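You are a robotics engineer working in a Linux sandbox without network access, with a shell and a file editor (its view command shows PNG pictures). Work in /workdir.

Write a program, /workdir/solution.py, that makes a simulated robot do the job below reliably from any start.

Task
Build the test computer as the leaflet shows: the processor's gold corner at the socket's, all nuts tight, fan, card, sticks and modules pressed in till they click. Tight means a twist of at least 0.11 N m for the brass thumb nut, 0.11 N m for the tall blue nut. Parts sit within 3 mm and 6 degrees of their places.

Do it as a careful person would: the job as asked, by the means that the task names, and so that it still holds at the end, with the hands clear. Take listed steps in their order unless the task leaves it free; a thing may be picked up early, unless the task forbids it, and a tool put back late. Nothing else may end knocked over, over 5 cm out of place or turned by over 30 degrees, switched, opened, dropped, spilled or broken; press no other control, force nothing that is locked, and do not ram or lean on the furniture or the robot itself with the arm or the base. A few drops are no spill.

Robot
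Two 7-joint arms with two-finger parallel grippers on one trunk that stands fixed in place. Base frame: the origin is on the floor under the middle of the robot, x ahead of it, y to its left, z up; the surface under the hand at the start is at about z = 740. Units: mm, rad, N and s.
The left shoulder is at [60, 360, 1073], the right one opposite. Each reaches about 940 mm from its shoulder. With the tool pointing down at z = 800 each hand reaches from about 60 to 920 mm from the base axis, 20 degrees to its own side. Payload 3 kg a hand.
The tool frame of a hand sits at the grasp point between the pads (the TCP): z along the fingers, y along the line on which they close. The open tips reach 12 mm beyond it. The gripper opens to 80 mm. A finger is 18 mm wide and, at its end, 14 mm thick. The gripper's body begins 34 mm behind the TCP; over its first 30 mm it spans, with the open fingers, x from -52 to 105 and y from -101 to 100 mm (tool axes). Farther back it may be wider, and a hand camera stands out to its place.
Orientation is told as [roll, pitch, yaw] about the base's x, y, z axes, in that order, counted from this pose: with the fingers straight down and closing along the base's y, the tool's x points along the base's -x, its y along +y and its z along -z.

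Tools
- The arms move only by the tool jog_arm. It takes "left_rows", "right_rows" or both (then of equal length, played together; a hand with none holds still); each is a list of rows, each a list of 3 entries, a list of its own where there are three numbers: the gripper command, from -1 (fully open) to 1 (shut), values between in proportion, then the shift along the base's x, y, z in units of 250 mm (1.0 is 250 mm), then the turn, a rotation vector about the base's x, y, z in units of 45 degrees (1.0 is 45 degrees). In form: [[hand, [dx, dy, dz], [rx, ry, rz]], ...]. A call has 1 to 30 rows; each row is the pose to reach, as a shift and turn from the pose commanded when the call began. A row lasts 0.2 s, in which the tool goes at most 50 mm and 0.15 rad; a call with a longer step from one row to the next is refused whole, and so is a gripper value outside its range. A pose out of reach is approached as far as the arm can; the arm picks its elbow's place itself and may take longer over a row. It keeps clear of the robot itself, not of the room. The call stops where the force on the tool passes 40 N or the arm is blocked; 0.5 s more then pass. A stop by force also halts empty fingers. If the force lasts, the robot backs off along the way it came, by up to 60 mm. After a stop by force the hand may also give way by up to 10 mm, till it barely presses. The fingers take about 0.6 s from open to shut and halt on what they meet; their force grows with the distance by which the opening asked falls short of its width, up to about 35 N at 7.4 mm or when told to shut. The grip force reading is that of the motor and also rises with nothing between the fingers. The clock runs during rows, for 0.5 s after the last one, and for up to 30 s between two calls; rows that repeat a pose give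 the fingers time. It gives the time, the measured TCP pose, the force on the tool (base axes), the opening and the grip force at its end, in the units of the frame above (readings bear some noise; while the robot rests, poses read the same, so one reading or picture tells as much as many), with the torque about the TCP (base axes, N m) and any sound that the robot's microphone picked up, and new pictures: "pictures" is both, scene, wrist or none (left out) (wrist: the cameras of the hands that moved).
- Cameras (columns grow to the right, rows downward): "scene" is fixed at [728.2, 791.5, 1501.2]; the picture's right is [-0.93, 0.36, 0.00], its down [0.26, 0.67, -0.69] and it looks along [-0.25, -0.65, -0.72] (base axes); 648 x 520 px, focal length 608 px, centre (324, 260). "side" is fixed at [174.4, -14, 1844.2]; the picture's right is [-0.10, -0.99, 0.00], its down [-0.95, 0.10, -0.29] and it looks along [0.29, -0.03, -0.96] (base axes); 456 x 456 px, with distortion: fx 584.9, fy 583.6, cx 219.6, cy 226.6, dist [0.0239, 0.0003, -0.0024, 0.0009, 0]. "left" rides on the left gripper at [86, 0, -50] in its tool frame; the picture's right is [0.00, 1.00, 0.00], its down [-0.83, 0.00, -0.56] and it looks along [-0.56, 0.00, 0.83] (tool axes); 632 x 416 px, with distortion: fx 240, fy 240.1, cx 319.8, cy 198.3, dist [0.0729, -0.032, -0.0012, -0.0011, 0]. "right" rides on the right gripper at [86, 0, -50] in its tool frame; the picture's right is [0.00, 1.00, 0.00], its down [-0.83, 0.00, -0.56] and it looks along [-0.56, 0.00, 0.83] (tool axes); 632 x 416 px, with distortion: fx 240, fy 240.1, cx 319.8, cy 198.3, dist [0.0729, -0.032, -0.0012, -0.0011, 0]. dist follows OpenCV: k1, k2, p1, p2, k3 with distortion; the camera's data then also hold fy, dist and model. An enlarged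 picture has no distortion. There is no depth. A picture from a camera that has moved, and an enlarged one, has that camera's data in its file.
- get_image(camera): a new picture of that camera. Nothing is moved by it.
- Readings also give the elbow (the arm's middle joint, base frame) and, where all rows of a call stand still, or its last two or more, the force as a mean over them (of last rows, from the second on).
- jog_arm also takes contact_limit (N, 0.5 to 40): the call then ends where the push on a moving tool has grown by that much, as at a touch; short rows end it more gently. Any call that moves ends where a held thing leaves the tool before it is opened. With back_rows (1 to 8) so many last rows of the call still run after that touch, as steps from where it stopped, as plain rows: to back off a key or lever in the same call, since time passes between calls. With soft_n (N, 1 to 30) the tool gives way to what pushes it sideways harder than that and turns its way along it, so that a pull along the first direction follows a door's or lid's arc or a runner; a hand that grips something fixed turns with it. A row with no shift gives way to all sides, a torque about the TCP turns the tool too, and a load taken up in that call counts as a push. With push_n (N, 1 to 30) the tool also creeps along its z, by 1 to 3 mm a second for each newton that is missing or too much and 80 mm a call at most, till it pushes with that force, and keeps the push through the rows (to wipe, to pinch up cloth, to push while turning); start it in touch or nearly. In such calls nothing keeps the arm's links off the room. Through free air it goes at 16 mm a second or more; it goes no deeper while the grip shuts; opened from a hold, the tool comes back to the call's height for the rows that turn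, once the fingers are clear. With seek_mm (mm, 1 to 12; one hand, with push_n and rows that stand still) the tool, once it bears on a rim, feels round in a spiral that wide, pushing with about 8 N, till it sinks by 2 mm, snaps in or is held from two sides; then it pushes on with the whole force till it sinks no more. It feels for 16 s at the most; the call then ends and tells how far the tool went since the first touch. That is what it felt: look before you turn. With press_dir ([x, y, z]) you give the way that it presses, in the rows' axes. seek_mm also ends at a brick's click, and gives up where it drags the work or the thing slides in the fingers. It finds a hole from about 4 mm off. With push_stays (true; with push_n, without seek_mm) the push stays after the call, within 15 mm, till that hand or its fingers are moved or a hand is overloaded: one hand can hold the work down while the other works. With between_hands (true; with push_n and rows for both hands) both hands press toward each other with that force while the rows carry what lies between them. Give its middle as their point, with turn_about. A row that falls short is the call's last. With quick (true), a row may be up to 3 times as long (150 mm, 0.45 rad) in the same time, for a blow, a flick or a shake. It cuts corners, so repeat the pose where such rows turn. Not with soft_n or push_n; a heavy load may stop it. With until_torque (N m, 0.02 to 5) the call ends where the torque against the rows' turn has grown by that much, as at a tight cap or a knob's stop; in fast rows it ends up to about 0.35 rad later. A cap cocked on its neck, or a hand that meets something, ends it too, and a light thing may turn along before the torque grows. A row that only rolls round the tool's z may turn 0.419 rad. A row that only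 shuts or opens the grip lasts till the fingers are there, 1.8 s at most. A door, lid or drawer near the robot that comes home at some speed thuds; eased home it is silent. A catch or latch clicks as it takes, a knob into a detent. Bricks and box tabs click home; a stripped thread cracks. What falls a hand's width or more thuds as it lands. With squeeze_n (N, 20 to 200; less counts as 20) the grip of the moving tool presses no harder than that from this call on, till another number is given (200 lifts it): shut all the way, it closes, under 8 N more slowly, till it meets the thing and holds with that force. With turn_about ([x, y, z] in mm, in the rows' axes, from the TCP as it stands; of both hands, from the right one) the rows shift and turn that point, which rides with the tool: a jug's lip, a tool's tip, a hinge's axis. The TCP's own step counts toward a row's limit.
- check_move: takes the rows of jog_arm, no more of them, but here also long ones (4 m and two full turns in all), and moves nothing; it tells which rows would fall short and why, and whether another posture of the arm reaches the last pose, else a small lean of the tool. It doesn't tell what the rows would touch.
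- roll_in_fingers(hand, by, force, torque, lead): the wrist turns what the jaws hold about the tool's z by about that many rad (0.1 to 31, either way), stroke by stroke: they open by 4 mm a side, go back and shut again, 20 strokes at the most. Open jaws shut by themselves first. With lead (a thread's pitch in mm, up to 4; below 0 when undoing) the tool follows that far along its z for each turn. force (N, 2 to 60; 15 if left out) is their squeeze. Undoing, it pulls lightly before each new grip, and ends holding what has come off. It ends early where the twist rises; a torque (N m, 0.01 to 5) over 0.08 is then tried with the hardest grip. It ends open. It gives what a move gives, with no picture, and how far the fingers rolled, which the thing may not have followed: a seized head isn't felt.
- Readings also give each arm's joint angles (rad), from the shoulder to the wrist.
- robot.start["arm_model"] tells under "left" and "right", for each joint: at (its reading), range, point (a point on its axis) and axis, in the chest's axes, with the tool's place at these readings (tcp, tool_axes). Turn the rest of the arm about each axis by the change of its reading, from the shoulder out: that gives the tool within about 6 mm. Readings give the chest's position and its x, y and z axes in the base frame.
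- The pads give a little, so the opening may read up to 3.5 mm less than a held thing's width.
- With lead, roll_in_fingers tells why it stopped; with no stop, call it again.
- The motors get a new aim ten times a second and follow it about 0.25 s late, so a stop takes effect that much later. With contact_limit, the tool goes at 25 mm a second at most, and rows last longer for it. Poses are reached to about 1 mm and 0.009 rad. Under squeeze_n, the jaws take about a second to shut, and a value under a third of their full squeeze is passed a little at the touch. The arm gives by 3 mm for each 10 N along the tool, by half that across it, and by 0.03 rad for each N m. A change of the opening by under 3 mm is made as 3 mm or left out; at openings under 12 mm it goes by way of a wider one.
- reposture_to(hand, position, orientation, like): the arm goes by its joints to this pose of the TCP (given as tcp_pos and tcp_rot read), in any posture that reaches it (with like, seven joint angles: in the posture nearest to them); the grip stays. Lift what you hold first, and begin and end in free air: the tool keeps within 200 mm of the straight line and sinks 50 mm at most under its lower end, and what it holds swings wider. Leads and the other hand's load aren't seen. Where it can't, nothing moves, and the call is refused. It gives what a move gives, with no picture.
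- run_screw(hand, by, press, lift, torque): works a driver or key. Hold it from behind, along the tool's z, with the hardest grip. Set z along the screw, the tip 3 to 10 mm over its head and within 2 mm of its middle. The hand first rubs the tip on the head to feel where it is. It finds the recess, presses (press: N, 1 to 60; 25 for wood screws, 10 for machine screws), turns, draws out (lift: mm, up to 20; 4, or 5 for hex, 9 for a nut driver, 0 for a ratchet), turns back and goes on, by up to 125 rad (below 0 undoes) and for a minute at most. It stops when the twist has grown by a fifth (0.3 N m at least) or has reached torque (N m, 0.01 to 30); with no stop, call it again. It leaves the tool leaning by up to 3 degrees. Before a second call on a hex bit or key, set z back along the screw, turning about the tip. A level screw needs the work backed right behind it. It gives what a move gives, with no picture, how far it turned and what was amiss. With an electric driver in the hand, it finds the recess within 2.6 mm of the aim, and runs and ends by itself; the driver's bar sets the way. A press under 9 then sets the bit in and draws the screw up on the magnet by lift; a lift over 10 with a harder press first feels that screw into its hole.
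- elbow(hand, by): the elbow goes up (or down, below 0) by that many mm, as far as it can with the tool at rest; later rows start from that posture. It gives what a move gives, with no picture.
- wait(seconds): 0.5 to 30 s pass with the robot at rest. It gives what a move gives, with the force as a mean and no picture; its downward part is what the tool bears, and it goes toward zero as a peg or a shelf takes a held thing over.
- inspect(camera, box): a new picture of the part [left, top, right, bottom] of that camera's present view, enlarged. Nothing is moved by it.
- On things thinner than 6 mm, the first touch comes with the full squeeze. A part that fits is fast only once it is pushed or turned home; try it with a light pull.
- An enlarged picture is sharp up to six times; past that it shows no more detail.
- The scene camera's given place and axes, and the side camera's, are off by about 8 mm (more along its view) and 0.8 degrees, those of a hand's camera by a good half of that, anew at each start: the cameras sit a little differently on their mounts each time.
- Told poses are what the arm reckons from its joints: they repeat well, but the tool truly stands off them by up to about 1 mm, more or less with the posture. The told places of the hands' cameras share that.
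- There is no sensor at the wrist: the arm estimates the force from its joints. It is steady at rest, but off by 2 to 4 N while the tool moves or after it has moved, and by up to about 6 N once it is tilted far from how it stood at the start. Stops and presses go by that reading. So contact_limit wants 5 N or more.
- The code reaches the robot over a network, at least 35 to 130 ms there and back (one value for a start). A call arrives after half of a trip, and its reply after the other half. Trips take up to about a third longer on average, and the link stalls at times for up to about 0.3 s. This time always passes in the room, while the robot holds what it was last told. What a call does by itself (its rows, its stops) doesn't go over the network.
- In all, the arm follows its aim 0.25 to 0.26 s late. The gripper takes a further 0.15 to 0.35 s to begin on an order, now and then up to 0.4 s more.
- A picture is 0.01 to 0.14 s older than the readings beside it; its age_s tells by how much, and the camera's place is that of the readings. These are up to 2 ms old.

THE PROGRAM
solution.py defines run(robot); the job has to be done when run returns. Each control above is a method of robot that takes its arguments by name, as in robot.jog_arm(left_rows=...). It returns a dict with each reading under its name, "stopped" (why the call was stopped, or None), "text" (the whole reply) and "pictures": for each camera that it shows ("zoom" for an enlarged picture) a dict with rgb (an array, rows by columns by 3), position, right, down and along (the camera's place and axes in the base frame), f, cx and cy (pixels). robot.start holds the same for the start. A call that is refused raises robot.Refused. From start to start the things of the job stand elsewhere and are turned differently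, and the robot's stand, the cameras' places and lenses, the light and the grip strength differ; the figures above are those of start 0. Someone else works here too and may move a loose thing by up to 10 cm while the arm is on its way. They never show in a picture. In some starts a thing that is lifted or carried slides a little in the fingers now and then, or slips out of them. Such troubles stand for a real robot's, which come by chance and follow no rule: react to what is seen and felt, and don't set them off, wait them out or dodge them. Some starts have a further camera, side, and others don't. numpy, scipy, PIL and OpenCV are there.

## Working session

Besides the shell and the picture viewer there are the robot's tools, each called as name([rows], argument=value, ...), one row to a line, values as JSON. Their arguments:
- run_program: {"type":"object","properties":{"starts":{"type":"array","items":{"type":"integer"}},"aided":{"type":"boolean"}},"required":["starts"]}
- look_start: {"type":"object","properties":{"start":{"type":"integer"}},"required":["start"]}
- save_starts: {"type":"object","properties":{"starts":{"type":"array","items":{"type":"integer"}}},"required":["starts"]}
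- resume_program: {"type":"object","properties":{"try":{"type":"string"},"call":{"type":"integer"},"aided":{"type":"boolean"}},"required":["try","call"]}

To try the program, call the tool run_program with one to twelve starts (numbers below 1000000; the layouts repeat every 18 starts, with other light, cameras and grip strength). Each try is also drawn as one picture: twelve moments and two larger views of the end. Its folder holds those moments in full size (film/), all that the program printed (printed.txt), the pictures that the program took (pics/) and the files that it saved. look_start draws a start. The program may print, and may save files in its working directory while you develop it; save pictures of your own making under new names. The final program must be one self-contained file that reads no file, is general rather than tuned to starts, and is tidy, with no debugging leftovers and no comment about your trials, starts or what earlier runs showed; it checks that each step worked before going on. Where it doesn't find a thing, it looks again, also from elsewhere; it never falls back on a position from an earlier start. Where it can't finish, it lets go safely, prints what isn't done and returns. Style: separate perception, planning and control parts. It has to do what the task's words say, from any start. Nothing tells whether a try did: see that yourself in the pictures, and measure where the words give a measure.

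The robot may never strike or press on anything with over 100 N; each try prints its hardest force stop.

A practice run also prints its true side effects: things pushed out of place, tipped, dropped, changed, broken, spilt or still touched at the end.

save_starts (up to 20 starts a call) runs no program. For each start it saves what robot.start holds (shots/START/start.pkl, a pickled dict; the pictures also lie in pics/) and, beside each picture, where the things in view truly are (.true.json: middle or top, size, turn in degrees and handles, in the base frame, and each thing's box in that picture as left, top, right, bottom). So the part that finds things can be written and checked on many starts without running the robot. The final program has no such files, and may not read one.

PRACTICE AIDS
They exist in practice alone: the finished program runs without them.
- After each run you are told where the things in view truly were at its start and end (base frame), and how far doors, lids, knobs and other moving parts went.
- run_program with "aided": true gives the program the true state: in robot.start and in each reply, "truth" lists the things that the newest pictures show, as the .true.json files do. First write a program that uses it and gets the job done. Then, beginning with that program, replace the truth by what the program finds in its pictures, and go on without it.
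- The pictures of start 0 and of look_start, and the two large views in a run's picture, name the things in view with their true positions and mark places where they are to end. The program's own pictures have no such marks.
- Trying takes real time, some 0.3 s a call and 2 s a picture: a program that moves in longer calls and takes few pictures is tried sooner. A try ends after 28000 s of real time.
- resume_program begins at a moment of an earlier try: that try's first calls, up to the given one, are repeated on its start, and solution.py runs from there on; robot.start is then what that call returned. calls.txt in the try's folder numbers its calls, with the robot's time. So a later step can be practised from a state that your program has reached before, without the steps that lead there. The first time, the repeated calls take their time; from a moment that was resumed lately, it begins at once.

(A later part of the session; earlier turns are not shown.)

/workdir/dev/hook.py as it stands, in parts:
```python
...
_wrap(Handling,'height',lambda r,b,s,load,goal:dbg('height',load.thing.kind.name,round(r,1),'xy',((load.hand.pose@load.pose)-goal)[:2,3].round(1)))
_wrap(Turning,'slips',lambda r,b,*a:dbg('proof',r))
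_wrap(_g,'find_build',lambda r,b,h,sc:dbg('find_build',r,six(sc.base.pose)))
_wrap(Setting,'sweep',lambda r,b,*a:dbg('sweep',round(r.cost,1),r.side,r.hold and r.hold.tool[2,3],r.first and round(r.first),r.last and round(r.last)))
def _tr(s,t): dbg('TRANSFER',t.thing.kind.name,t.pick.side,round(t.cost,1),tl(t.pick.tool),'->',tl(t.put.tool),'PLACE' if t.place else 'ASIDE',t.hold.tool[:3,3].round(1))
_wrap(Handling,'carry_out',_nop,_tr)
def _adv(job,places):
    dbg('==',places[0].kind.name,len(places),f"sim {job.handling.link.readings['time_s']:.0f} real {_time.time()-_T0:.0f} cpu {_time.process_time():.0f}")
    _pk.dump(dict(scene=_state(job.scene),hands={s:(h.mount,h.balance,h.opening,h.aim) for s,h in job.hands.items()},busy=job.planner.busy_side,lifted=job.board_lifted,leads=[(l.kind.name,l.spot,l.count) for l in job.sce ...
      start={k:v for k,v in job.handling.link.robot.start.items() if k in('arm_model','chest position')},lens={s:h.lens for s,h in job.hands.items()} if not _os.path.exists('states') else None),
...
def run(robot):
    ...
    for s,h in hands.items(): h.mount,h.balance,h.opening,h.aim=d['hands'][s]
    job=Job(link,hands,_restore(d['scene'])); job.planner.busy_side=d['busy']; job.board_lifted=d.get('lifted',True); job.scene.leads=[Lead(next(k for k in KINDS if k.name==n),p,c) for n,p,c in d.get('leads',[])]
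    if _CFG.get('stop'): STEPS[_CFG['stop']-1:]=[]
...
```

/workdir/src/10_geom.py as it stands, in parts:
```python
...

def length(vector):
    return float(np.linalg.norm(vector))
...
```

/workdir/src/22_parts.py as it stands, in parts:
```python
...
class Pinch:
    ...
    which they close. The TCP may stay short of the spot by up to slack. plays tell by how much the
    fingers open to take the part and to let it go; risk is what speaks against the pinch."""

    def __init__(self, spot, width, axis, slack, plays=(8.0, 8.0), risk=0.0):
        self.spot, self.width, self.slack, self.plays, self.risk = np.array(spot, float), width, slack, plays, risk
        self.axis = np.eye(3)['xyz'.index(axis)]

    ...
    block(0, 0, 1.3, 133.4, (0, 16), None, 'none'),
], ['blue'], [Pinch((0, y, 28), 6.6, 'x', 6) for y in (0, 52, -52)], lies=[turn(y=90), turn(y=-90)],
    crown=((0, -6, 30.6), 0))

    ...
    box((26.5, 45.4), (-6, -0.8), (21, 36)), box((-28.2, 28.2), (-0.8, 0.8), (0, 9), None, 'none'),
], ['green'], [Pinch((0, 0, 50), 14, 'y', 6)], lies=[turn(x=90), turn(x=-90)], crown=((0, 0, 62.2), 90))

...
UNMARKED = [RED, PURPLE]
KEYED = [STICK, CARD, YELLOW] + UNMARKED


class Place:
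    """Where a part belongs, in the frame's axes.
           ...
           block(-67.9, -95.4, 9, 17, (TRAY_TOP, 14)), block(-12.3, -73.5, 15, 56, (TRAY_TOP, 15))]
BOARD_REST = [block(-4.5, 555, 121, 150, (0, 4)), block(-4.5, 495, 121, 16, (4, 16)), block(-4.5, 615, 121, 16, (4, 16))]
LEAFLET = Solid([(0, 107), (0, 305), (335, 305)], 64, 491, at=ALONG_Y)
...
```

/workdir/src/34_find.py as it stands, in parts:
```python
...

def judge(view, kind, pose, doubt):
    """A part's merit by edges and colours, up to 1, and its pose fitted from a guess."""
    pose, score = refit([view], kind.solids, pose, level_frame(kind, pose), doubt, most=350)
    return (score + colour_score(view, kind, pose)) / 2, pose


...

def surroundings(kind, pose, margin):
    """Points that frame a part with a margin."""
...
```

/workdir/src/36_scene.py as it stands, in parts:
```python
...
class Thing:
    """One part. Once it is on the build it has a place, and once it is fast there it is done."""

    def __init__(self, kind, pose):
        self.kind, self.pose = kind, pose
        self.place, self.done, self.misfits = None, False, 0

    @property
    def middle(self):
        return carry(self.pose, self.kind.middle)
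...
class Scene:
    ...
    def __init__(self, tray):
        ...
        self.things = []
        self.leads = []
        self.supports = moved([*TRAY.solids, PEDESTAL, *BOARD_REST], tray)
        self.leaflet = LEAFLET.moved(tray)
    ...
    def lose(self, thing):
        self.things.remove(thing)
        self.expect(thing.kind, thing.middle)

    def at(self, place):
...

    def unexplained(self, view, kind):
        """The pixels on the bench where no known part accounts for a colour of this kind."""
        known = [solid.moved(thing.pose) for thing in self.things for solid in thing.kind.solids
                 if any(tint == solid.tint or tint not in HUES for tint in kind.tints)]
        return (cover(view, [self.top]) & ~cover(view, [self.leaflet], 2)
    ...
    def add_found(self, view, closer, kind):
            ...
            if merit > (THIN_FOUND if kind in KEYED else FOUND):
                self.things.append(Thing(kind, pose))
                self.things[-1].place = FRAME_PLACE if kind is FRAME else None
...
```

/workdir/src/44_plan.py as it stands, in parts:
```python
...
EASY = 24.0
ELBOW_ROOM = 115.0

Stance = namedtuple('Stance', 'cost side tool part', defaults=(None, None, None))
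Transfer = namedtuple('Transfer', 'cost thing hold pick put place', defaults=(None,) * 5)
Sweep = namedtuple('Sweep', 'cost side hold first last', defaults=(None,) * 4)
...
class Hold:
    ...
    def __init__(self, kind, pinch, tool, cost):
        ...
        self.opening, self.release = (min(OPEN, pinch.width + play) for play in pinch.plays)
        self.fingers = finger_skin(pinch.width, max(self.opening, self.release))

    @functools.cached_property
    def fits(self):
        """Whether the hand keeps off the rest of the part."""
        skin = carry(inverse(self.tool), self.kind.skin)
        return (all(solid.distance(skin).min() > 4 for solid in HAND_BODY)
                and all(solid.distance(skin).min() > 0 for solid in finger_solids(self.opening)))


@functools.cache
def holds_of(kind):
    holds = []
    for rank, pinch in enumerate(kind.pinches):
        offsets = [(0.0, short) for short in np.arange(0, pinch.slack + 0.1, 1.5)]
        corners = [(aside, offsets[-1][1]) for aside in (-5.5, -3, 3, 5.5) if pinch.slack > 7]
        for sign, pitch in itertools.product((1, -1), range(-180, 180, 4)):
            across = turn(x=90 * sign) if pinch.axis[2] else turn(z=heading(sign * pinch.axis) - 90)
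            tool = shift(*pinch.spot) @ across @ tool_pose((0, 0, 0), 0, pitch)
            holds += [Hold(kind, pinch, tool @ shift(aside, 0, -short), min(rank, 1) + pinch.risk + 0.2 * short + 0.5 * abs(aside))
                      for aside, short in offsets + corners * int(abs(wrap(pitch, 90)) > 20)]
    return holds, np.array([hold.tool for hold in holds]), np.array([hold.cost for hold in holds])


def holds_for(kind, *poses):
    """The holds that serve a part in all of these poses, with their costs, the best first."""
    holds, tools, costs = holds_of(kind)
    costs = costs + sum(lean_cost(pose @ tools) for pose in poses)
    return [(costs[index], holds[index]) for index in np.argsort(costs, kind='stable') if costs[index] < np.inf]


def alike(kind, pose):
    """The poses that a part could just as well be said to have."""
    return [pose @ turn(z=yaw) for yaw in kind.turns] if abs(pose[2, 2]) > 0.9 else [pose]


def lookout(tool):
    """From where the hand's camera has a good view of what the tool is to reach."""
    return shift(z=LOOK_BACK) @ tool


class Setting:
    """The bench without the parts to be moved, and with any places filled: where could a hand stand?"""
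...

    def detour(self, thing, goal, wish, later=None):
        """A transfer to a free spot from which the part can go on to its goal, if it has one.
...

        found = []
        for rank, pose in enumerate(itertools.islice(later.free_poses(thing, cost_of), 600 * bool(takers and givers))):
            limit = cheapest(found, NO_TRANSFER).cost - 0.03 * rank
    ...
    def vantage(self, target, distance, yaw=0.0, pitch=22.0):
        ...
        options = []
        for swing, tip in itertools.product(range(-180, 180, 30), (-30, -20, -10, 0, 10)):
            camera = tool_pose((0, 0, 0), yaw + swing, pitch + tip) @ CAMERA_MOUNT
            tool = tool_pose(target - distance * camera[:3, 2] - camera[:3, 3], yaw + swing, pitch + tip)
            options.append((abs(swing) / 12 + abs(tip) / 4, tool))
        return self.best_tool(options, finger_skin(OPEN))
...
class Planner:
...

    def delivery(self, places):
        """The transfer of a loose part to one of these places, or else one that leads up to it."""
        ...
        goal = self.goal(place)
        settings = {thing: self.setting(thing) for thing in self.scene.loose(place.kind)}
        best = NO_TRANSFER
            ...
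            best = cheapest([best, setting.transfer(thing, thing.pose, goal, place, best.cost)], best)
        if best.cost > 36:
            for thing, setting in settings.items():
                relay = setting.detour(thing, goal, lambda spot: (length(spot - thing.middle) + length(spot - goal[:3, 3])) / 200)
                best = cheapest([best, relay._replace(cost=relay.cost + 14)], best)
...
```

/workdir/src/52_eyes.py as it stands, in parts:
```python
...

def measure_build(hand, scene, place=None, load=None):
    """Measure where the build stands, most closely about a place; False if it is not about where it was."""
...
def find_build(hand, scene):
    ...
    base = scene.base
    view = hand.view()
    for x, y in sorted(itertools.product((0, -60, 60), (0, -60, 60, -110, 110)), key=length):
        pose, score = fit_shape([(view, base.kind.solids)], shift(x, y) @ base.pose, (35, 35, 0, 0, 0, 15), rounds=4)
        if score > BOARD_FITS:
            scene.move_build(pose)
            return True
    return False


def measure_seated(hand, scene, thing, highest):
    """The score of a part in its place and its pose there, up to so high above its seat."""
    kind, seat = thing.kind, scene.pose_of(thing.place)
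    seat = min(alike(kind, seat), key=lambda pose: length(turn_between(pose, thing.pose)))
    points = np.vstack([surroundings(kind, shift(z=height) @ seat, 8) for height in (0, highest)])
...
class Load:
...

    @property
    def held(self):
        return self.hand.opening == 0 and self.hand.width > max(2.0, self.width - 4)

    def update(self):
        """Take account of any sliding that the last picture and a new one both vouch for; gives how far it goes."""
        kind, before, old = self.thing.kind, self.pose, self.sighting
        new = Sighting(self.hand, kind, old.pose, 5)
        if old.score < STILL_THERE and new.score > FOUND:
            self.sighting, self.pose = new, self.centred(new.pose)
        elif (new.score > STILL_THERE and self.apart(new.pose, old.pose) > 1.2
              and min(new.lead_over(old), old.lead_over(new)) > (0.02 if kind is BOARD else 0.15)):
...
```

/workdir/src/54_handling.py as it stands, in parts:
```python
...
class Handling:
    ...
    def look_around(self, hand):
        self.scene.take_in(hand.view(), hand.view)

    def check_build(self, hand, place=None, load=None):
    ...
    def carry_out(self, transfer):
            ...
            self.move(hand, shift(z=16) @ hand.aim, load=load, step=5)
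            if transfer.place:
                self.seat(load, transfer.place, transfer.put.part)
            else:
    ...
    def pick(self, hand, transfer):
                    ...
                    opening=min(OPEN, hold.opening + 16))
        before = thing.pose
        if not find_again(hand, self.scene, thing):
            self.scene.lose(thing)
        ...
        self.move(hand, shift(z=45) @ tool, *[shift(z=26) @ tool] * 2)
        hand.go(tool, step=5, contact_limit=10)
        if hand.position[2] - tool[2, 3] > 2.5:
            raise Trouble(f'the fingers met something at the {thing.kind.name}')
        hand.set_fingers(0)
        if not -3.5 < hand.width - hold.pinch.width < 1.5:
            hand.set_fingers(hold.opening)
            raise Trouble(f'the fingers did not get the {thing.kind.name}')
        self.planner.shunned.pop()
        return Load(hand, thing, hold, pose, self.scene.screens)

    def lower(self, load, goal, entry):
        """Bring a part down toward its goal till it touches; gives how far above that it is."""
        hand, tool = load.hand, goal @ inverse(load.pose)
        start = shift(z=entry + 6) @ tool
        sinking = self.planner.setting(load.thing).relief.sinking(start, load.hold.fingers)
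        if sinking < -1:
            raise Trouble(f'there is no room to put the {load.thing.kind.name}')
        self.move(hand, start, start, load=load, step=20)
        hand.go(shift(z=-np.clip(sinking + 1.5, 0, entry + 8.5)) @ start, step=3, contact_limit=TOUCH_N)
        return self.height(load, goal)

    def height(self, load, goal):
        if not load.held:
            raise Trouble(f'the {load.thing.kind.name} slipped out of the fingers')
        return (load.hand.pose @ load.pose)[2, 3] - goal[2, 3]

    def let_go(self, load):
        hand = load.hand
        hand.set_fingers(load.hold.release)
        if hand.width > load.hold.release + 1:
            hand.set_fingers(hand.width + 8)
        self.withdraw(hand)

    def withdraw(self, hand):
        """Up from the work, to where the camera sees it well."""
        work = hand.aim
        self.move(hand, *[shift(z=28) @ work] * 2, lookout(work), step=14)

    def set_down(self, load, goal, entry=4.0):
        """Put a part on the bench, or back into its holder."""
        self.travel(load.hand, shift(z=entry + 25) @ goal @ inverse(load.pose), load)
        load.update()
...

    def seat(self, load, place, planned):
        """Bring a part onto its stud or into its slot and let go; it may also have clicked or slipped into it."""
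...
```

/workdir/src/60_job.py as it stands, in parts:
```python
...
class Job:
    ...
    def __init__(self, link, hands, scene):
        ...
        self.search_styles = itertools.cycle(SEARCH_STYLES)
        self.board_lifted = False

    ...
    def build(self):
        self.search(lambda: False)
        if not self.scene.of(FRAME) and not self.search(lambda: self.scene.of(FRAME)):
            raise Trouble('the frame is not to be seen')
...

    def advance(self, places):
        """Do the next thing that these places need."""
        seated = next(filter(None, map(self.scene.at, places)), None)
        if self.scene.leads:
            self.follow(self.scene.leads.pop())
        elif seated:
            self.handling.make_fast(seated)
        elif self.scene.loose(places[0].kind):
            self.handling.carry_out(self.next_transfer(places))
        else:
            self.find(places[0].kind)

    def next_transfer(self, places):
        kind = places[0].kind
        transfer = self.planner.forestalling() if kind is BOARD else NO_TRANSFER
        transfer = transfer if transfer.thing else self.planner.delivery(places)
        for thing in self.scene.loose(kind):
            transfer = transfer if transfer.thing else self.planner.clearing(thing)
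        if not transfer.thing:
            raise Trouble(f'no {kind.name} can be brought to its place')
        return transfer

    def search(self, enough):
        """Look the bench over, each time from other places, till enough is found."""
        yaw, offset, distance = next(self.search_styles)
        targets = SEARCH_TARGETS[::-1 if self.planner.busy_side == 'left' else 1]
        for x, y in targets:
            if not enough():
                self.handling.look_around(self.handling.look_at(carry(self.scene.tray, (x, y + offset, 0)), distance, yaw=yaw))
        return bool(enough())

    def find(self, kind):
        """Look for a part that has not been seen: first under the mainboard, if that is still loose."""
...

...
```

View /workdir/v/a.png

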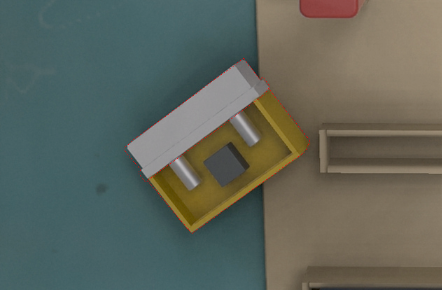

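```bash
cd /workdir; cp -r src /tmp/src_p1; cat > /tmp/p5.py <<'EOF'
exec(open('/workdir/dev/sub.py').read())
import re
# ---- parts
sub('22','''        self.axis = np.eye(3)['xyz'.index(axis)]''','''        self.rough = not isinstance(axis, str)
        self.axis = axis if self.rough else np.eye(3)['xyz'.index(axis)]''')
sub('22','''what speaks against the pinch."""''','''what speaks against the pinch.
    A pinch that does not close along one of the part's own axes is rough: the part may turn in it."""''')
sub('22','''], ['blue'], [Pinch((0, y, 28), 6.6, 'x', 6) for y in (0, 52, -52)], lies=[turn(y=90), turn(y=-90)],
    crown=((0, -6, 30.6), 0))''','''], ['blue'], [*[Pinch((0, y, 28), 6.6, 'x', 6) for y in (0, 52, -52)],
              *[Pinch((0, y, 17), 34, 'z', 9.7) for y in (40, -40)]],
    lies=[turn(y=90), turn(y=-90)], crown=((0, -6, 30.6), 0))''')
sub('22','''], ['green'], [Pinch((0, 0, 50), 14, 'y', 6)], lies=[turn(x=90), turn(x=-90)], crown''','''], ['green'], [Pinch((0, 0, 50), 14, 'y', 6), *[Pinch((x, 0, 35.6), 53.2, 'z', 6.5) for x in (39, -39)]],
    lies=[turn(x=90), turn(x=-90)], crown''')
sub('22','''BOARD_REST = [block(-4.5, 555, 121, 150, (0, 4)), block(-4.5, 495, 121, 16, (4, 16)), block(-4.5, 615, 121, 16, (4, 16))]''',
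'''ON_BOARD_REST = shift(-4.5, 555, 16)
BOARD_REST = moved([block(0, 0, 121, 150, (-16, -12)), *[block(0, y, 121, 16, (-12, 0)) for y in (-60, 60)]], ON_BOARD_REST)''')
# ---- find
for f in('34_find.py','52_eyes.py'):
    s=open(f).read(); s=re.sub(r'(?<!def )judge\(view,','judge([view],',s); open(f,'w').write(s)
sub('34','''def judge(view, kind, pose, doubt):''','''def judge(views, kind, pose, doubt):''')
sub('34','''    pose, score = refit([view], kind.solids, pose, level_frame(kind, pose), doubt, most=350)
    return (score + colour_score(view, kind, pose)) / 2, pose
''','''    pose, score = refit(views, kind.solids, pose, level_frame(kind, pose), doubt, most=350)
    return (score + np.mean([colour_score(view, kind, pose) for view in views])) / 2, pose
''')
sub('34','''def surroundings(''','''def crossing(views, points):
    """Where the rays from each view through its point come nearest to one another, and by how much they miss."""
    rays = [unit(point - view.eye) for view, point in zip(views, points)]
    planes = [1.001 * np.eye(3) - np.outer(ray, ray) for ray in rays]
    spot = np.linalg.solve(sum(planes), sum(plane @ point for plane, point in zip(planes, points)))
    return spot, max(length(plane @ (spot - point)) for plane, point in zip(planes, points))


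def identify_askew(views, kind, spot, usable):
    """The merit and pose of a part that lies anyhow about a spot, from close views from several sides."""
    patches = [Patch(view, kind, spot, 14 + 0.3 * kind.radius, usable(view)) for view in views]
    random = np.random.default_rng(1)

    def trial(orientation):
        pose = placed(orientation, spot) @ shift(*-kind.middle)
        scores, poses = zip(*(patch.match(pose) for patch in patches))
        middle, miss = crossing(views, [carry(shifted, kind.middle) for shifted in poses])
        return np.mean(scores) - miss / (10 + kind.radius), shift(*middle - spot) @ pose

    def refined(fit):
        for spread in (14, 9, 6, 3):
            fit = max([fit] + [trial(turn(*random.normal(0, spread, 3)) @ fit[1]) for _ in range(14)], key=first)
        return judge(views, kind, judge(views, kind, fit[1], (3, 3, 3, 5, 5, 5))[1], (1, 1, 1, 2, 2, 2))

    trials = [trial(turn(*vector)) for vector in Rotation.random(800, random).as_rotvec(degrees=True)]
    return max(map(refined, sorted(trials, key=first)[-10:]), key=first)


def surroundings(''')
sub('10','''def length(vector):''','''def first(entries):
    return entries[0]


def length(vector):''')
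# ---- scene
sub('36','''    """One part. Once it is on the build it has a place, and once it is fast there it is done."""

    def __init__(self, kind, pose):
        self.kind, self.pose = kind, pose
''','''    """One part. Once it is on the build it has a place, and once it is fast there it is done.

    A doubtful part may lean on something; looked at from several sides, it may turn out to be askew.
    """

    def __init__(self, kind, pose, doubtful=False):
        self.kind, self.pose, self.doubtful, self.askew = kind, pose, doubtful, False
''')
sub('36','''        self.leads = []
''','''        self.leads, self.upset = [], set()
''')
sub('36','''        self.things.remove(thing)
        self.expect(''','''        self.things.remove(thing)
        self.upset.add(thing.kind)
        self.expect(''')
sub('36','''    def unexplained(self, view, kind):
        """The pixels on the bench where no known part accounts for a colour of this kind."""
        known = [solid.moved(thing.pose) for thing in self.things for solid in thing.kind.solids
                 if any(tint == solid.tint or tint not in HUES for tint in kind.tints)]''','''    def settled(self, kind, pose):
        """The nearest pose in which a part rests flat on what is under it."""
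        rest = min(kind.rests, key=lambda rest: abs(rest[2, 2] - pose[2, 2]) if kind.round else -rest[2, :3] @ pose[2, :3])
        axis = int(np.argmin(np.abs(rest[2, :3]) + (0.3, 0.3, 0)))
        level = turn(z=heading(pose[:, axis]) - heading(rest[:, axis])) @ rest
        middle = carry(pose, kind.middle)
        return shift(*(middle - carry(level, kind.middle))[:2], self.support(middle, kind)) @ level

    def propped(self, kind, pose):
        """Whether a pose has a part lie partly inside a fixture, so that in truth it must lean on that."""
        skin = carry(pose, kind.skin)
        held = kind is BOARD or (kind in KEYED and pose[2, 2] > 0.9)
        return not held and any(solid.distance(skin).min() < -1.5 for solid in self.supports + self.screens)

    def covered_by(self, board):
        """The spots not yet seen where the mainboard may hide a part."""
        local = carry(inverse(board.pose), self.spots) * (1, 1, 0)
        beside = BOARD_REST[0].moved(self.tray).distance(self.spots - 6 * UP) > 4
        return self.spots[~self.seen & beside & (BOARD.bodies[0].distance(local) < 1)]

    def traces(self, view, kind):
        """The spots where a view shows colours of a kind that no known part accounts for."""
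        return [view.on_level(pixel, self.support(view.on_level(pixel, TABLE + 25), kind) + 8)
                for pixel, _ in blobs(view, kind, self.unexplained(view, kind) & unblocked(view) & cover(view, [self.ground]))]

    def unexplained(self, view, kind, but=None):
        """The pixels on the bench where no known part accounts for a colour of this kind."""
        known = [solid.moved(thing.pose) for thing in self.things for solid in thing.kind.solids
                 if thing is not but and any(tint == solid.tint or tint not in HUES for tint in kind.tints)]''')
sub('36','''                self.things.append(Thing(kind, pose))''','''                self.things.append(Thing(kind, pose, kind in self.upset or self.propped(kind, pose)))''')
# ---- eyes
sub('52','''def measure_build(''','''def resolve(views, scene, thing):
    """Settle from several views whether a doubtful part lies flat or askew; False if it is not there at all."""
    kind = thing.kind

    def usable(view):
        return scene.unexplained(view, kind, thing) & ~cover(view, moved(*view.blockers[0]), 2)

    free = max(identify_askew(views, kind, thing.middle, usable), judge(views, kind, thing.pose, (3,) * 6), key=first)
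    flat = max((judge(views, kind, pose, loose_doubt(kind, pose, 3, 3))
                for pose in (scene.settled(kind, thing.pose), scene.settled(kind, free[1]))), key=first)
    tilted = free[0] > flat[0] + 0.08
    merit, thing.pose = free if tilted else flat
    thing.doubtful, thing.askew = False, tilted and not (kind in KEYED and thing.pose[2, 2] > 0.9)
    return merit > STILL_THERE


def measure_build(''')
# ---- plan
sub('44','''Transfer = namedtuple('Transfer', 'cost thing hold pick put place', defaults=(None,) * 5)''','''Transfer = namedtuple('Transfer', 'cost thing hold pick put place handover', defaults=(None,) * 6)
Handover = namedtuple('Handover', 'cost hold part', defaults=(None, None))''')
sub('44','''        offsets = [(0.0, short) for short in np.arange(0, pinch.slack + 0.1, 1.5)]''','''        offsets = [(0.0, short) for short in np.linspace(0, pinch.slack, 1 + int(np.ceil(pinch.slack / 1.5)))]''')
sub('44','''        self.fingers = finger_skin(pinch.width, max(self.opening, self.release))

''','''
    @property
    def fingers(self):
        return finger_skin(self.pinch.width, max(self.opening, self.release))

    def clears(self, other):
        """Whether two hands can have this hold and another on one part."""
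        points = carry(inverse(other.tool) @ self.tool, np.vstack([body_skin()[::3], self.fingers[::3]]))
        return all(solid.distance(points).min() > HANDS_APART for solid in HAND_BODY + finger_solids(other.opening + 10))

''')
sub('44','''ELBOW_ROOM = 115.0
''','''ELBOW_ROOM = 115.0
HANDS_APART = 14.0
''')
sub('44','''    return [pose @ turn(z=yaw) for yaw in kind.turns] if abs(pose[2, 2]) > 0.9 else [pose]
''','''    if abs(pose[2, 2]) > 0.9:
        return [pose @ turn(z=yaw) for yaw in kind.turns]
    return [pose, pose @ shift(z=SPACER_HEIGHT) @ turn(x=180)] if kind is SPACER else [pose]


def rough_holds(thing):
    """Yields holds from above on a part as it lies, whichever way that is."""
    kind, to_part = thing.kind, inverse(thing.pose)
    for yaw, along in itertools.product(range(0, 180, 10), (0, -1, 1)):
        frame = shift(*thing.middle) @ turn(z=yaw)
        skin = carry(inverse(frame) @ thing.pose, kind.skin)
        x = along * max(5.0, 0.45 * skin[:, 0].max())
        between = skin[np.abs(skin[:, 0] - x) < 10]
        low, high = between.min(0), between.max(0)
        flanks = [between[np.abs(between[:, 1] - y) < 1.5] for y in (low[1], high[1])]
        skew = max(0.0, max(flank[:, 0].min() for flank in flanks) - min(flank[:, 0].max() for flank in flanks))
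        shallowest = max(low[2] + 1, min(flank[:, 2].max() for flank in flanks) - 2.5)
        spot = frame @ shift(x, (low[1] + high[1]) / 2, shallowest + FINGER_TIP)
        pinch = Pinch((to_part @ spot)[:3, 3], round(high[1] - low[1]), (to_part @ frame)[:3, 1], 0, (8, 14))
        for deeper, half, pitch in itertools.product((6, 3, 0) * (pinch.width < OPEN - 8), (0, 180), range(-45, 46, 15)):
            tool = tool_pose((0, 0, 0), half, pitch)
            corner = min(carry(tool, [(-9, 0, FINGER_TIP), (9, 0, FINGER_TIP)]), key=lambda point: point[2])
            tool = shift(-corner[0] * min(1, abs(pitch) / 45), 0, -FINGER_TIP - deeper - corner[2]) @ tool
            cost = pinch.width / 10 + 2 * abs(along) + skew + (6 - deeper) * (0.4 + abs(pitch) / 15)
            yield Hold(kind, pinch, to_part @ spot @ tool, cost)


def righting(hold):
    """The cost and the pose in which to lay down a part in a rough hold: upright, as far as may be and if it can stand."""
    kind, options = hold.kind, []
    for pitch in range(-52, 53, 4):
        tool = tool_pose((0, 0, 0), 0, pitch)
        pose = placed(tool @ inverse(hold.tool), (0, 0, 0))
        options.append((lean_cost(tool) + (kind not in KEYED) * angle_between(pose[:3, 2], UP) / 2.5, pose))
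    cost, pose = min(options, key=first)
    return cost, pose @ shift(*-kind.middle)
''')
s=open('44_plan.py').read(); a=s.index('    @functools.cached_property\n    def gaps'); b=s.index('    def detour(')
open('44_plan.py','w').write(s[:a]+'''    @functools.cached_property
    def gaps(self):
        """For each cell, the distance to the nearest that is not known to be bare bench."""
        bare = np.zeros(self.relief.heights.shape, np.uint8)
        bare[self.relief.cells(self.scene.spots[self.scene.seen])] = 1
        bare = cv2.dilate(bare, np.ones((17, 17), np.uint8)) & (self.relief.heights < TABLE + 0.5)
        return cv2.distanceTransform(bare, cv2.DIST_L2, 5)

    def board_rest_poses(self, board):
        """Yields the other poses that the mainboard could take on its rest, without covering a known part."""
        others = np.array([thing.middle for thing in self.scene.things if thing is not board])
        for x, y, yaw in itertools.product((-36, 0, 36), (-40, 0, 40), (0, 180)):
            pose = self.scene.tray @ ON_BOARD_REST @ shift(x, y) @ turn(z=yaw)
            if (length((pose - board.pose)[:2, 3]) > 20 and self.relief.headroom(carry(pose, BOARD.skin), 4) > -0.5
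                    and BOARD.bodies[0].distance(carry(inverse(pose), others) * (1, 1, 0)).min() > 14):
                yield pose

    def free_poses(self, thing, wish, rests):
        """Yields poses on the bare bench that a part could take, the best first.

        wish gives a spot's cost; rests are the ways to lie there, each with a cost.
        """
        kind, spots = thing.kind, self.scene.spots[self.scene.seen]
        wishes = [wish(spot) for spot in spots]
        options = [(4 + wish(pose[:3, 3]), pose) for pose in self.board_rest_poses(thing)] if kind is BOARD else []
        for change, rest in rests:
            for yaw in range(0, 360 // len(kind.turns) if abs(rest[2, 2]) > 0.999 else 360, 30):
                pose = turn(z=yaw) @ rest
                outline = carry(pose, kind.skin[::len(kind.skin) // 500 + 1])
                gaps = self.gaps[self.relief.cells(spots[:, None] + outline)].min(1)
                options += [(change + max(0.0, 60 - gap) / 8 + cost, shift(*spot[:2], TABLE) @ pose)
                            for spot, gap, cost in zip(spots, gaps, wishes) if gap > 6]
        chosen = {}
        for _, pose in sorted(options, key=first):
            near = chosen.setdefault(pose[:3, :3].tobytes(), [])
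            if all(length(other - pose[:2, 3]) > 50 for other in near):
                near.append(pose[:2, 3])
                yield pose

    def laying(self, thing, side, hold, orientation):
        """Where a hand can lay down what it holds, in one orientation but for its yaw and in reach of both arms."""
        def wish(spot):
            return length(spot - thing.middle) / 200 + sum(
                max(0.0, length(spot[:2] - arm.points[0, :2]) - 660) / 20 for arm in self.arms.values())

        rest = thing.kind.resting(orientation)
        rest = shift(z=max(0.0, 1 - carry(rest @ hold.tool, hold.fingers)[:, 2].min())) @ rest
        poses = itertools.islice(self.free_poses(thing, wish, [(0, rest)]), 120)
        stances = (self.stance(side, hold, alike(thing.kind, pose) if pose[2, 2] > 0.999 else [pose]) for pose in poses)
        return cheapest((stance._replace(cost=stance.cost + 0.05 * rank) for rank, stance in enumerate(stances)), NO_STANCE)

    def salvage(self, thing):
        """A transfer that takes a part out of a cramped or askew pose by any hold, to a free spot."""
        options = [(hold.cost + lean_cost(thing.pose @ hold.tool), hold) for hold in rough_holds(thing)]
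        options = [(cost + righting(hold)[0], hold) for cost, hold in options
                   if self.relief.headroom(carry(thing.pose @ hold.tool, hold.fingers), 1) > 0.5]
        best, layings = NO_TRANSFER, 0
        for (cost, hold), side in itertools.product(sorted(options, key=first), self.arms):
            pick = self.stance(side, hold, [thing.pose]) if cost + 3 < best.cost and layings < 6 else NO_STANCE
            if cost + pick.cost + 3 < best.cost and hold.fits:
                put, layings = self.laying(thing, side, hold, righting(hold)[1]), layings + 1
                best = cheapest([best, Transfer(cost + pick.cost + put.cost, thing, hold, pick, put)], best)
        return best

    def takings(self, kind, pose):
        """The costs, holds and stances with which either hand could have a part, leaning but little."""
        found = {}
        for (cost, hold), side in itertools.product(holds_for(kind, pose), self.arms):
            key = side, hold.pinch, hold.tool[:3, :3].tobytes()
            if key not in found and lean_of(pose @ hold.tool) < 25 and hold.fits:
                stance = self.stance(side, hold, [pose])
                if stance.side:
                    found[key] = cost + stance.cost, hold, stance
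        return list(found.values())

    def meeting(self, side, giving, taking):
        """The best pose in the air for a part that passes from the hand on this side to the other."""
        ways = np.array([giving.tool[:3, 2], taking.tool[:3, 2]])
        left, up = self.arms[side].sign * unit(ways[1] - ways[0]), -unit(ways.sum(0))
        level = np.eye(4)
        level[:3, :3] = np.cross(left, up), left, up
        options = []
        for x, yaw, roll in itertools.product((460, 560), (0, -25, 25), (0, -12, 12)):
            part = shift(x, 0, TABLE + 240) @ turn(z=yaw) @ turn(x=roll) @ level @ shift(*-giving.kind.middle)
            costs = [self.tool_cost(each, part @ hold.tool, hold.fingers)
                     for each in self.arms for hold in [giving if each == side else taking]]
            options.append(Handover(sum(costs) + (abs(yaw) + abs(roll)) / 20, taking, part))
        return cheapest(options, None)

    def passing(self, thing, goal, place):
        """A transfer in which one hand takes a part as it lies and the other one brings it to its goal."""
        pairs = itertools.product(self.takings(thing.kind, thing.pose), self.takings(thing.kind, goal))
        best = NO_TRANSFER
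        for (cost, giving, pick), (more, taking, put) in sorted(pairs, key=lambda pair: pair[0][0] + pair[1][0]):
            across = angle_between(giving.tool[:3, 2], taking.tool[:3, 2]) > 60
            if cost + more + 6 < best.cost and pick.side != put.side and across and giving.clears(taking):
                handover = self.meeting(pick.side, giving, taking)
                best = cheapest([best, Transfer(cost + more + handover.cost, thing, giving, pick, put, place, handover)], best)
        return best

'''+s[b:])
sub('44','''        found = []
        for rank, pose in enumerate(itertools.islice(later.free_poses(thing, cost_of), 600 * bool(takers and givers))):''',
'''        rests = [(0 if rest[2, 2] > 0.9 else 1 + angle_between(rest[2, :3], thing.pose[2, :3]) / 10, rest)
                 for rest in kind.rests if abs(rest[2, 2]) < 0.9 or kind not in KEYED]
        found = []
        for rank, pose in enumerate(itertools.islice(later.free_poses(thing, cost_of, rests), 600 * bool(takers and givers))):''')
sub('44','''        for swing, tip in itertools.product(range(-180, 180, 30), (-30, -20, -10, 0, 10)):
            camera = tool_pose((0, 0, 0), yaw + swing, pitch + tip) @ CAMERA_MOUNT
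            tool = tool_pose(target - distance * camera[:3, 2] - camera[:3, 3], yaw + swing, pitch + tip)
            options.append((abs(swing) / 12 + abs(tip) / 4, tool))''','''        for swing, tip, farther in itertools.product(range(-180, 180, 30), (-30, -20, -10, 0, 10), (0, 60)):
            camera = tool_pose((0, 0, 0), yaw + swing, pitch + tip) @ CAMERA_MOUNT
            tool = tool_pose(target - (distance + farther) * camera[:3, 2] - camera[:3, 3], yaw + swing, pitch + tip)
            options.append((abs(swing) / 12 + abs(tip) / 4 + farther / 8, tool))''')
sub('44','''        settings = {thing: self.setting(thing) for thing in self.scene.loose(place.kind)}''','''        settings = {thing: self.setting(thing) for thing in self.scene.loose(place.kind) if not thing.askew}''')
sub('44','''        if best.cost > 36:
            for thing, setting in settings.items():
                relay''','''        for thing, setting in settings.items() if best.cost > 36 else ():
            if place.kind in HANDED_OVER:
                best = best if best.thing else setting.passing(thing, goal, place)
            else:
                relay''')
sub('22','''KEYED = [STICK, CARD, YELLOW] + UNMARKED
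''','''KEYED = [STICK, CARD, YELLOW] + UNMARKED
# Once these lie flat, it takes both hands to stand them up.
HANDED_OVER = [STICK, CARD]
''')
# ---- handling
sub('54','''        self.scene.take_in(hand.view(), hand.view)
''','''        view = hand.view()
        self.scene.take_in(view, hand.view)
        return view

    def examine(self, thing):
        """Look at a doubtful part from three sides; False if it is not there."""
        kind, spot, views = thing.kind, thing.middle, []
        for yaw in (-75, 0, 75):
            hand = self.look_at(spot, 170 + kind.radius, yaw=yaw, pitch=6)
            view = hand.view(spot + (kind.radius + 25) * np.vstack([np.eye(3), -np.eye(3)]))
            views.append(view.behind(self.scene.blockers([thing])))
        return resolve(views, self.scene, thing)
''')
sub('54','''            if transfer.place:
                self.seat(''','''            if transfer.handover:
                load = self.hand_over(load, self.hands[transfer.put.side], transfer.handover)
            if transfer.place:
                self.seat(''')
sub('54','''        before = thing.pose
        if not find_again(hand, self.scene, thing):''','''        before, thing.doubtful = thing.pose, True
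        if not thing.askew and not find_again(hand, self.scene, thing):''')
sub('54','''        hand.go(tool, step=5, contact_limit=10)
        if hand.position[2]''','''        hand.go(*[shift(z=height) @ tool for height in (4, 2.5, 1.2, 0)], step=5, contact_limit=10)
        if hand.position[2]''')
sub('54','''        if not -3.5 < hand.width - hold.pinch.width < 1.5:''','''        if not (hand.width > 3 if hold.pinch.rough else -3.5 < hand.width - hold.pinch.width < 1.5):''')
sub('54','''        self.planner.shunned.pop()
        return Load(hand, thing, hold, pose, self.scene.screens)
''','''        self.planner.shunned.pop()
        thing.doubtful = False
        return Load(hand, thing, hold, pose, self.scene.screens)

    def hand_over(self, load, taker, handover):
        """Pass a part to the other hand; gives that hand's load."""
        giver, hold = load.hand, handover.hold

        def aside(hand, tool):
            return shift(y=210 * hand.arm.sign) @ tool @ shift(z=-70)

        self.travel(giver, aside(giver, handover.part @ load.hold.tool), load)
        self.follow_route(taker, aside(taker, handover.part @ hold.tool), opening=hold.opening + 10)
        if load.update() > 8:
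            raise Trouble(f'the {load.thing.kind.name} has slid too far to be handed over')
        giving, taking = handover.part @ inverse(load.pose), handover.part @ hold.tool
        try:
            self.move(giver, giving, giving, load=load)
            self.move(taker, *[taking @ shift(z=-45)] * 2)
            self.move(taker, taking, step=5, contact_limit=10, load=load)
            taker.set_fingers(0)
            if not -3.5 < taker.width - hold.pinch.width < 2.5:
                raise Trouble(f'the other hand did not get the {load.thing.kind.name}')
            grasp = inverse(taker.pose) @ giver.pose @ load.pose
            giver.set_fingers(load.hold.release)
        except Trouble:
            taker.set_fingers(hold.opening + 10)
            taker.go(taker.aim @ shift(z=-50), aside(taker, taking))
            giver.go(aside(giver, giving))
            raise
        giver.go(giving @ shift(z=-70), aside(giver, giving), step=25)
        taker.go(aside(taker, taking))
        return Load(taker, load.thing, hold, taker.pose @ grasp)
''')
s=open('54_handling.py').read(); a=s.index('    def set_down('); b=s.index('    def seat(')
open('54_handling.py','w').write(s[:a]+'''    def set_down(self, load, goal):
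        """Put a part on the bench, or back into its holder."""
        hand, thing, rough = load.hand, load.thing, load.hold.pinch.rough
        slotted = thing.kind in KEYED and goal[2, 2] > 0.9
        entry = 16 if rough or slotted else 4
        self.travel(hand, shift(z=entry + 25) @ goal @ inverse(load.pose), load)
        if not rough:
            load.update()
        if self.lower(load, goal, entry) > 5 and slotted:
            hand.seek(FEEL_N)
        if self.height(load, goal) > 6 and not rough:
            raise Trouble(f'the {thing.kind.name} met something on its way down')
        thing.pose = at_height(hand.pose @ load.pose, goal[2, 3])
        self.let_go(load)
        if rough or not find_again(hand, self.scene, thing):
            self.scene.lose(thing)

    def put_back(self, load):
        """After a trouble: return the part to where it came from or to a free spot, or else forget where it is."""
        hand, thing = load.hand, load.thing
        if load.held and load.origin[2, 3] < TABLE + 100:
            with contextlib.suppress(Trouble):
                self.set_down(load, load.origin)
        if load.held:
            spare = self.planner.setting(thing).laying(thing, hand.side, load.hold, righting(load.hold)[1])
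            with contextlib.suppress(Trouble):
                if spare.side:
                    self.set_down(load, spare.part)
        if load.held:
            hand.go(at_height(hand.aim, TABLE), step=4, contact_limit=TOUCH_N)
        if hand.opening == 0:
            thing.pose = hand.pose @ load.pose
            hand.set_fingers(load.hold.release)
            self.scene.lose(thing)

'''+s[b:])
sub('52','''        return self.hand.opening == 0 and self.hand.width > max(2.0, self.width - 4)''','''        return self.hand.opening == 0 and self.hand.width > (1.0 if self.hold.pinch.rough else max(2.0, self.width - 4))''')
# ---- job
s=open('60_job.py').read(); a=s.index('    def advance('); b=s.index('    def recover(')
open('60_job.py','w').write(s[:a]+'''    def advance(self, places):
        """Do the next thing that these places need."""
        kind = places[0].kind
        seated = next(filter(None, map(self.scene.at, places)), None)
        doubtful = next((thing for thing in self.scene.loose(kind) if thing.doubtful and kind is not BOARD), None)
        if self.scene.leads:
            self.follow(self.scene.leads.pop())
        elif seated:
            self.handling.make_fast(seated)
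        elif doubtful:
            if not self.handling.examine(doubtful):
                self.scene.things.remove(doubtful)
        elif self.scene.loose(kind):
            self.handling.carry_out(self.next_transfer(places))
        else:
            self.find(kind)

    def next_transfer(self, places):
        transfer = next((transfer for transfer in self.planner.transfers(places) if transfer.thing), None)
        if transfer is None:
            self.planner.shunned.clear()
            for thing in self.scene.loose(places[0].kind):
                self.scene.lose(thing)
            raise Trouble(f'no {places[0].kind.name} can be brought to its place')
        return transfer

    def search(self, kind=None):
        """Look the bench over, each time from other places, till one more part of a kind is found."""
        yaw, offset, distance = next(self.search_styles)
        known, traces = len(self.scene.of(kind)), []
        for x, y in SEARCH_TARGETS[::-1 if self.planner.busy_side == 'left' else 1]:
            view = self.handling.look_around(
                self.handling.look_at(carry(self.scene.tray, (x, y + offset, 0)), distance, yaw=yaw))
            if len(self.scene.of(kind)) > known:
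                return True
            traces += self.scene.traces(view, kind)[:1] if kind else []
        return self.track_down(kind, traces)

    def track_down(self, kind, traces):
        """Examine spots that show a kind's colours, till one turns out to be such a part."""
        tried = []
        for spot in traces if kind not in (FRAME, BOARD) else ():
            if len(tried) < 3 and all(length(spot - other) > 15 + kind.radius / 2 for other in tried):
                tried.append(spot)
                thing = Thing(kind, shift(*spot - kind.middle))
                if self.handling.examine(thing):
                    self.scene.things.append(thing)
                    return True
        return False

    def find(self, kind):
        """Look for a part that has not been seen: by turns under the loose mainboard and all over the bench."""
        self.under_board = not self.under_board
        for board in self.scene.loose(BOARD) if self.under_board else ():
            covered = self.scene.covered_by(board)
            removal = self.planner.removal(board, covered.mean(0)) if len(covered) else NO_TRANSFER
            if removal.thing:
                self.scene.expect(kind, covered.mean(0))
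                return self.handling.carry_out(removal)
        if not self.search(kind):
            raise Trouble(f'no {kind.name} is to be seen')

    def follow(self, lead):
        """Look for a missing part about a spot, from several sides."""
        traces = []
        for yaw in (0, -70, 70):
            if len(self.scene.of(lead.kind)) < lead.count:
                view = self.handling.look_around(self.handling.look_at((*lead.spot[:2], TABLE), 270, yaw=yaw))
                traces += self.scene.traces(view, lead.kind)[:2]
        if len(self.scene.of(lead.kind)) < lead.count:
            self.track_down(lead.kind, sorted(traces, key=lambda spot: length((spot - lead.spot)[:2])))

'''+s[b:])
sub('60','''        self.search(lambda: False)
        if not self.scene.of(FRAME) and not self.search(lambda: self.scene.of(FRAME)):''','''        self.search()
        if not (self.scene.of(FRAME) or self.search(FRAME) or self.search(FRAME)):''')
sub('60','self.board_lifted = False','self.under_board = False')
sub('44','''    def delivery(self, places):''','''    def transfers(self, places):
        """Yields what could be done next for these places, the most direct first; not each is a transfer."""
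        things = self.scene.loose(places[0].kind)
        yield self.forestalling() if BOARD_PLACE in places else NO_TRANSFER
        yield self.delivery(places)
        for thing in things:
            upset = thing.kind is not BOARD and (thing.askew or thing.pose[2, 2] < 0.9)
            yield self.setting(thing).salvage(thing) if upset else NO_TRANSFER
            yield self.clearing(thing)
            yield self.setting(thing).salvage(thing) if not upset and thing.kind is not BOARD else NO_TRANSFER

    def delivery(self, places):''')
s=open('../dev/hook.py').read()
s=s.replace("lifted=job.board_lifted,","").replace("job.board_lifted=d.get('lifted',True); ","")
s=s.replace("_wrap(Turning,'slips'","_wrap(_g,'identify_askew',lambda r,b,v,kind,*a:dbg('askew',f'v{_N[0]}',kind.name,round(r[0],2),six(r[1]).round(1)))\n_wrap(_g,'resolve',lambda r,b,v,sc,t:dbg('resolve',t.kind.name,r,'ASKEW' if t.askew else 'flat',t.middle.round(1),'tilt',round(angle_between(t.pose[:3,2],UP)),'true',[(q['centre'],q['tilt']) for q in _G['link'].readings.get('truth') or [] if length(q['centre']-t.middle)<20]))\n_wrap(Turning,'slips'")
s=s.replace("'PLACE' if t.place else 'ASIDE',","'PLACE' if t.place else 'ASIDE','ROUGH'*t.hold.pinch.rough,'HANDOVER'*bool(t.handover),")
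open('../dev/hook.py','w').write(s)
EOF
python3 /tmp/p5.py && dev/build.sh dev/hook.py; grep -n "first" src/*.py | grep -v "first(\|key=first\|\"\"\"\|\.first\|#" | cut -c1-130
```

```text
src/10_geom.py:67:def angle_between(first, second):
src/10_geom.py:68:    return float(np.degrees(np.arccos(np.clip(unit(first) @ unit(second), -1, 1))))
src/10_geom.py:154:        first, second = facing[self.faces].T
src/10_geom.py:158:        outline = first != second
src/10_geom.py:159:        keep = {'all': outline | (first & second & ~self.smooth), 'outline': outline,
src/30_view.py:97:    first, last = view.project(carry(pose, starts)), view.project(carry(pose, ends))
src/30_view.py:98:    reach = np.r_[0, np.cumsum(np.minimum(np.linalg.norm(last - first, axis=1), 800))]
src/30_view.py:111:    normals = unit((last - first)[edge] @ [[0, 1], [-1, 0]])
src/44_plan.py:14:Sweep = namedtuple('Sweep', 'cost side hold first last', defaults=(None,) * 4)
src/44_plan.py:294:            first = self.transfer(thing, thing.pose, pose, limit=limit - second.cost) if second.cost < limit el
src/44_plan.py:295:            if first.thing:
src/44_plan.py:296:                found.append(first._replace(cost=first.cost + second.cost + 0.03 * rank))
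src/44_plan.py:309:                for first, last in itertools.combinations(range(len(yaws)), 2):
src/44_plan.py:310:                    span = yaws[first] - yaws[last]
src/44_plan.py:311:                    cost = base + max(costs[first:last + 1]) + 900 / span
src/44_plan.py:313:                        best = Sweep(cost, side, hold, yaws[first], yaws[last])
src/52_eyes.py:134:    def apart(self, first, second):
src/52_eyes.py:136:        return np.linalg.norm(carry(first, corners) - carry(second, corners), axis=1).max()
```

```bash
cd /workdir; wc -l src/*; cat dev/cfg.json; cat dev/build.sh; ls runs | tail -15
```

```text
    33 src/00_head.py
   196 src/10_geom.py
    42 src/20_robot.py
   213 src/22_parts.py
   236 src/30_view.py
    14 src/32_camera.py
   218 src/34_find.py
   166 src/36_scene.py
   125 src/40_arm.py
    72 src/42_clear.py
   487 src/44_plan.py
   158 src/50_hand.py
   138 src/52_eyes.py
   399 src/54_handling.py
   174 src/60_job.py
  2671 total
{}
#!/bin/bash
# build.sh [extra files]: solution.py = src + extras
cd /workdir; cat src/*.py "$@" | sed -e :a -e '/^\n*$/{$d;N;ba' -e '}' > solution.py; python3 -m py_compile solution.py
024_start93
024_start94
024_start95
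024_start96
024_start97
025_start100
025_start101
025_start102
025_start103
025_start104
025_start105
025_start106
025_start107
025_start98
025_start99
```

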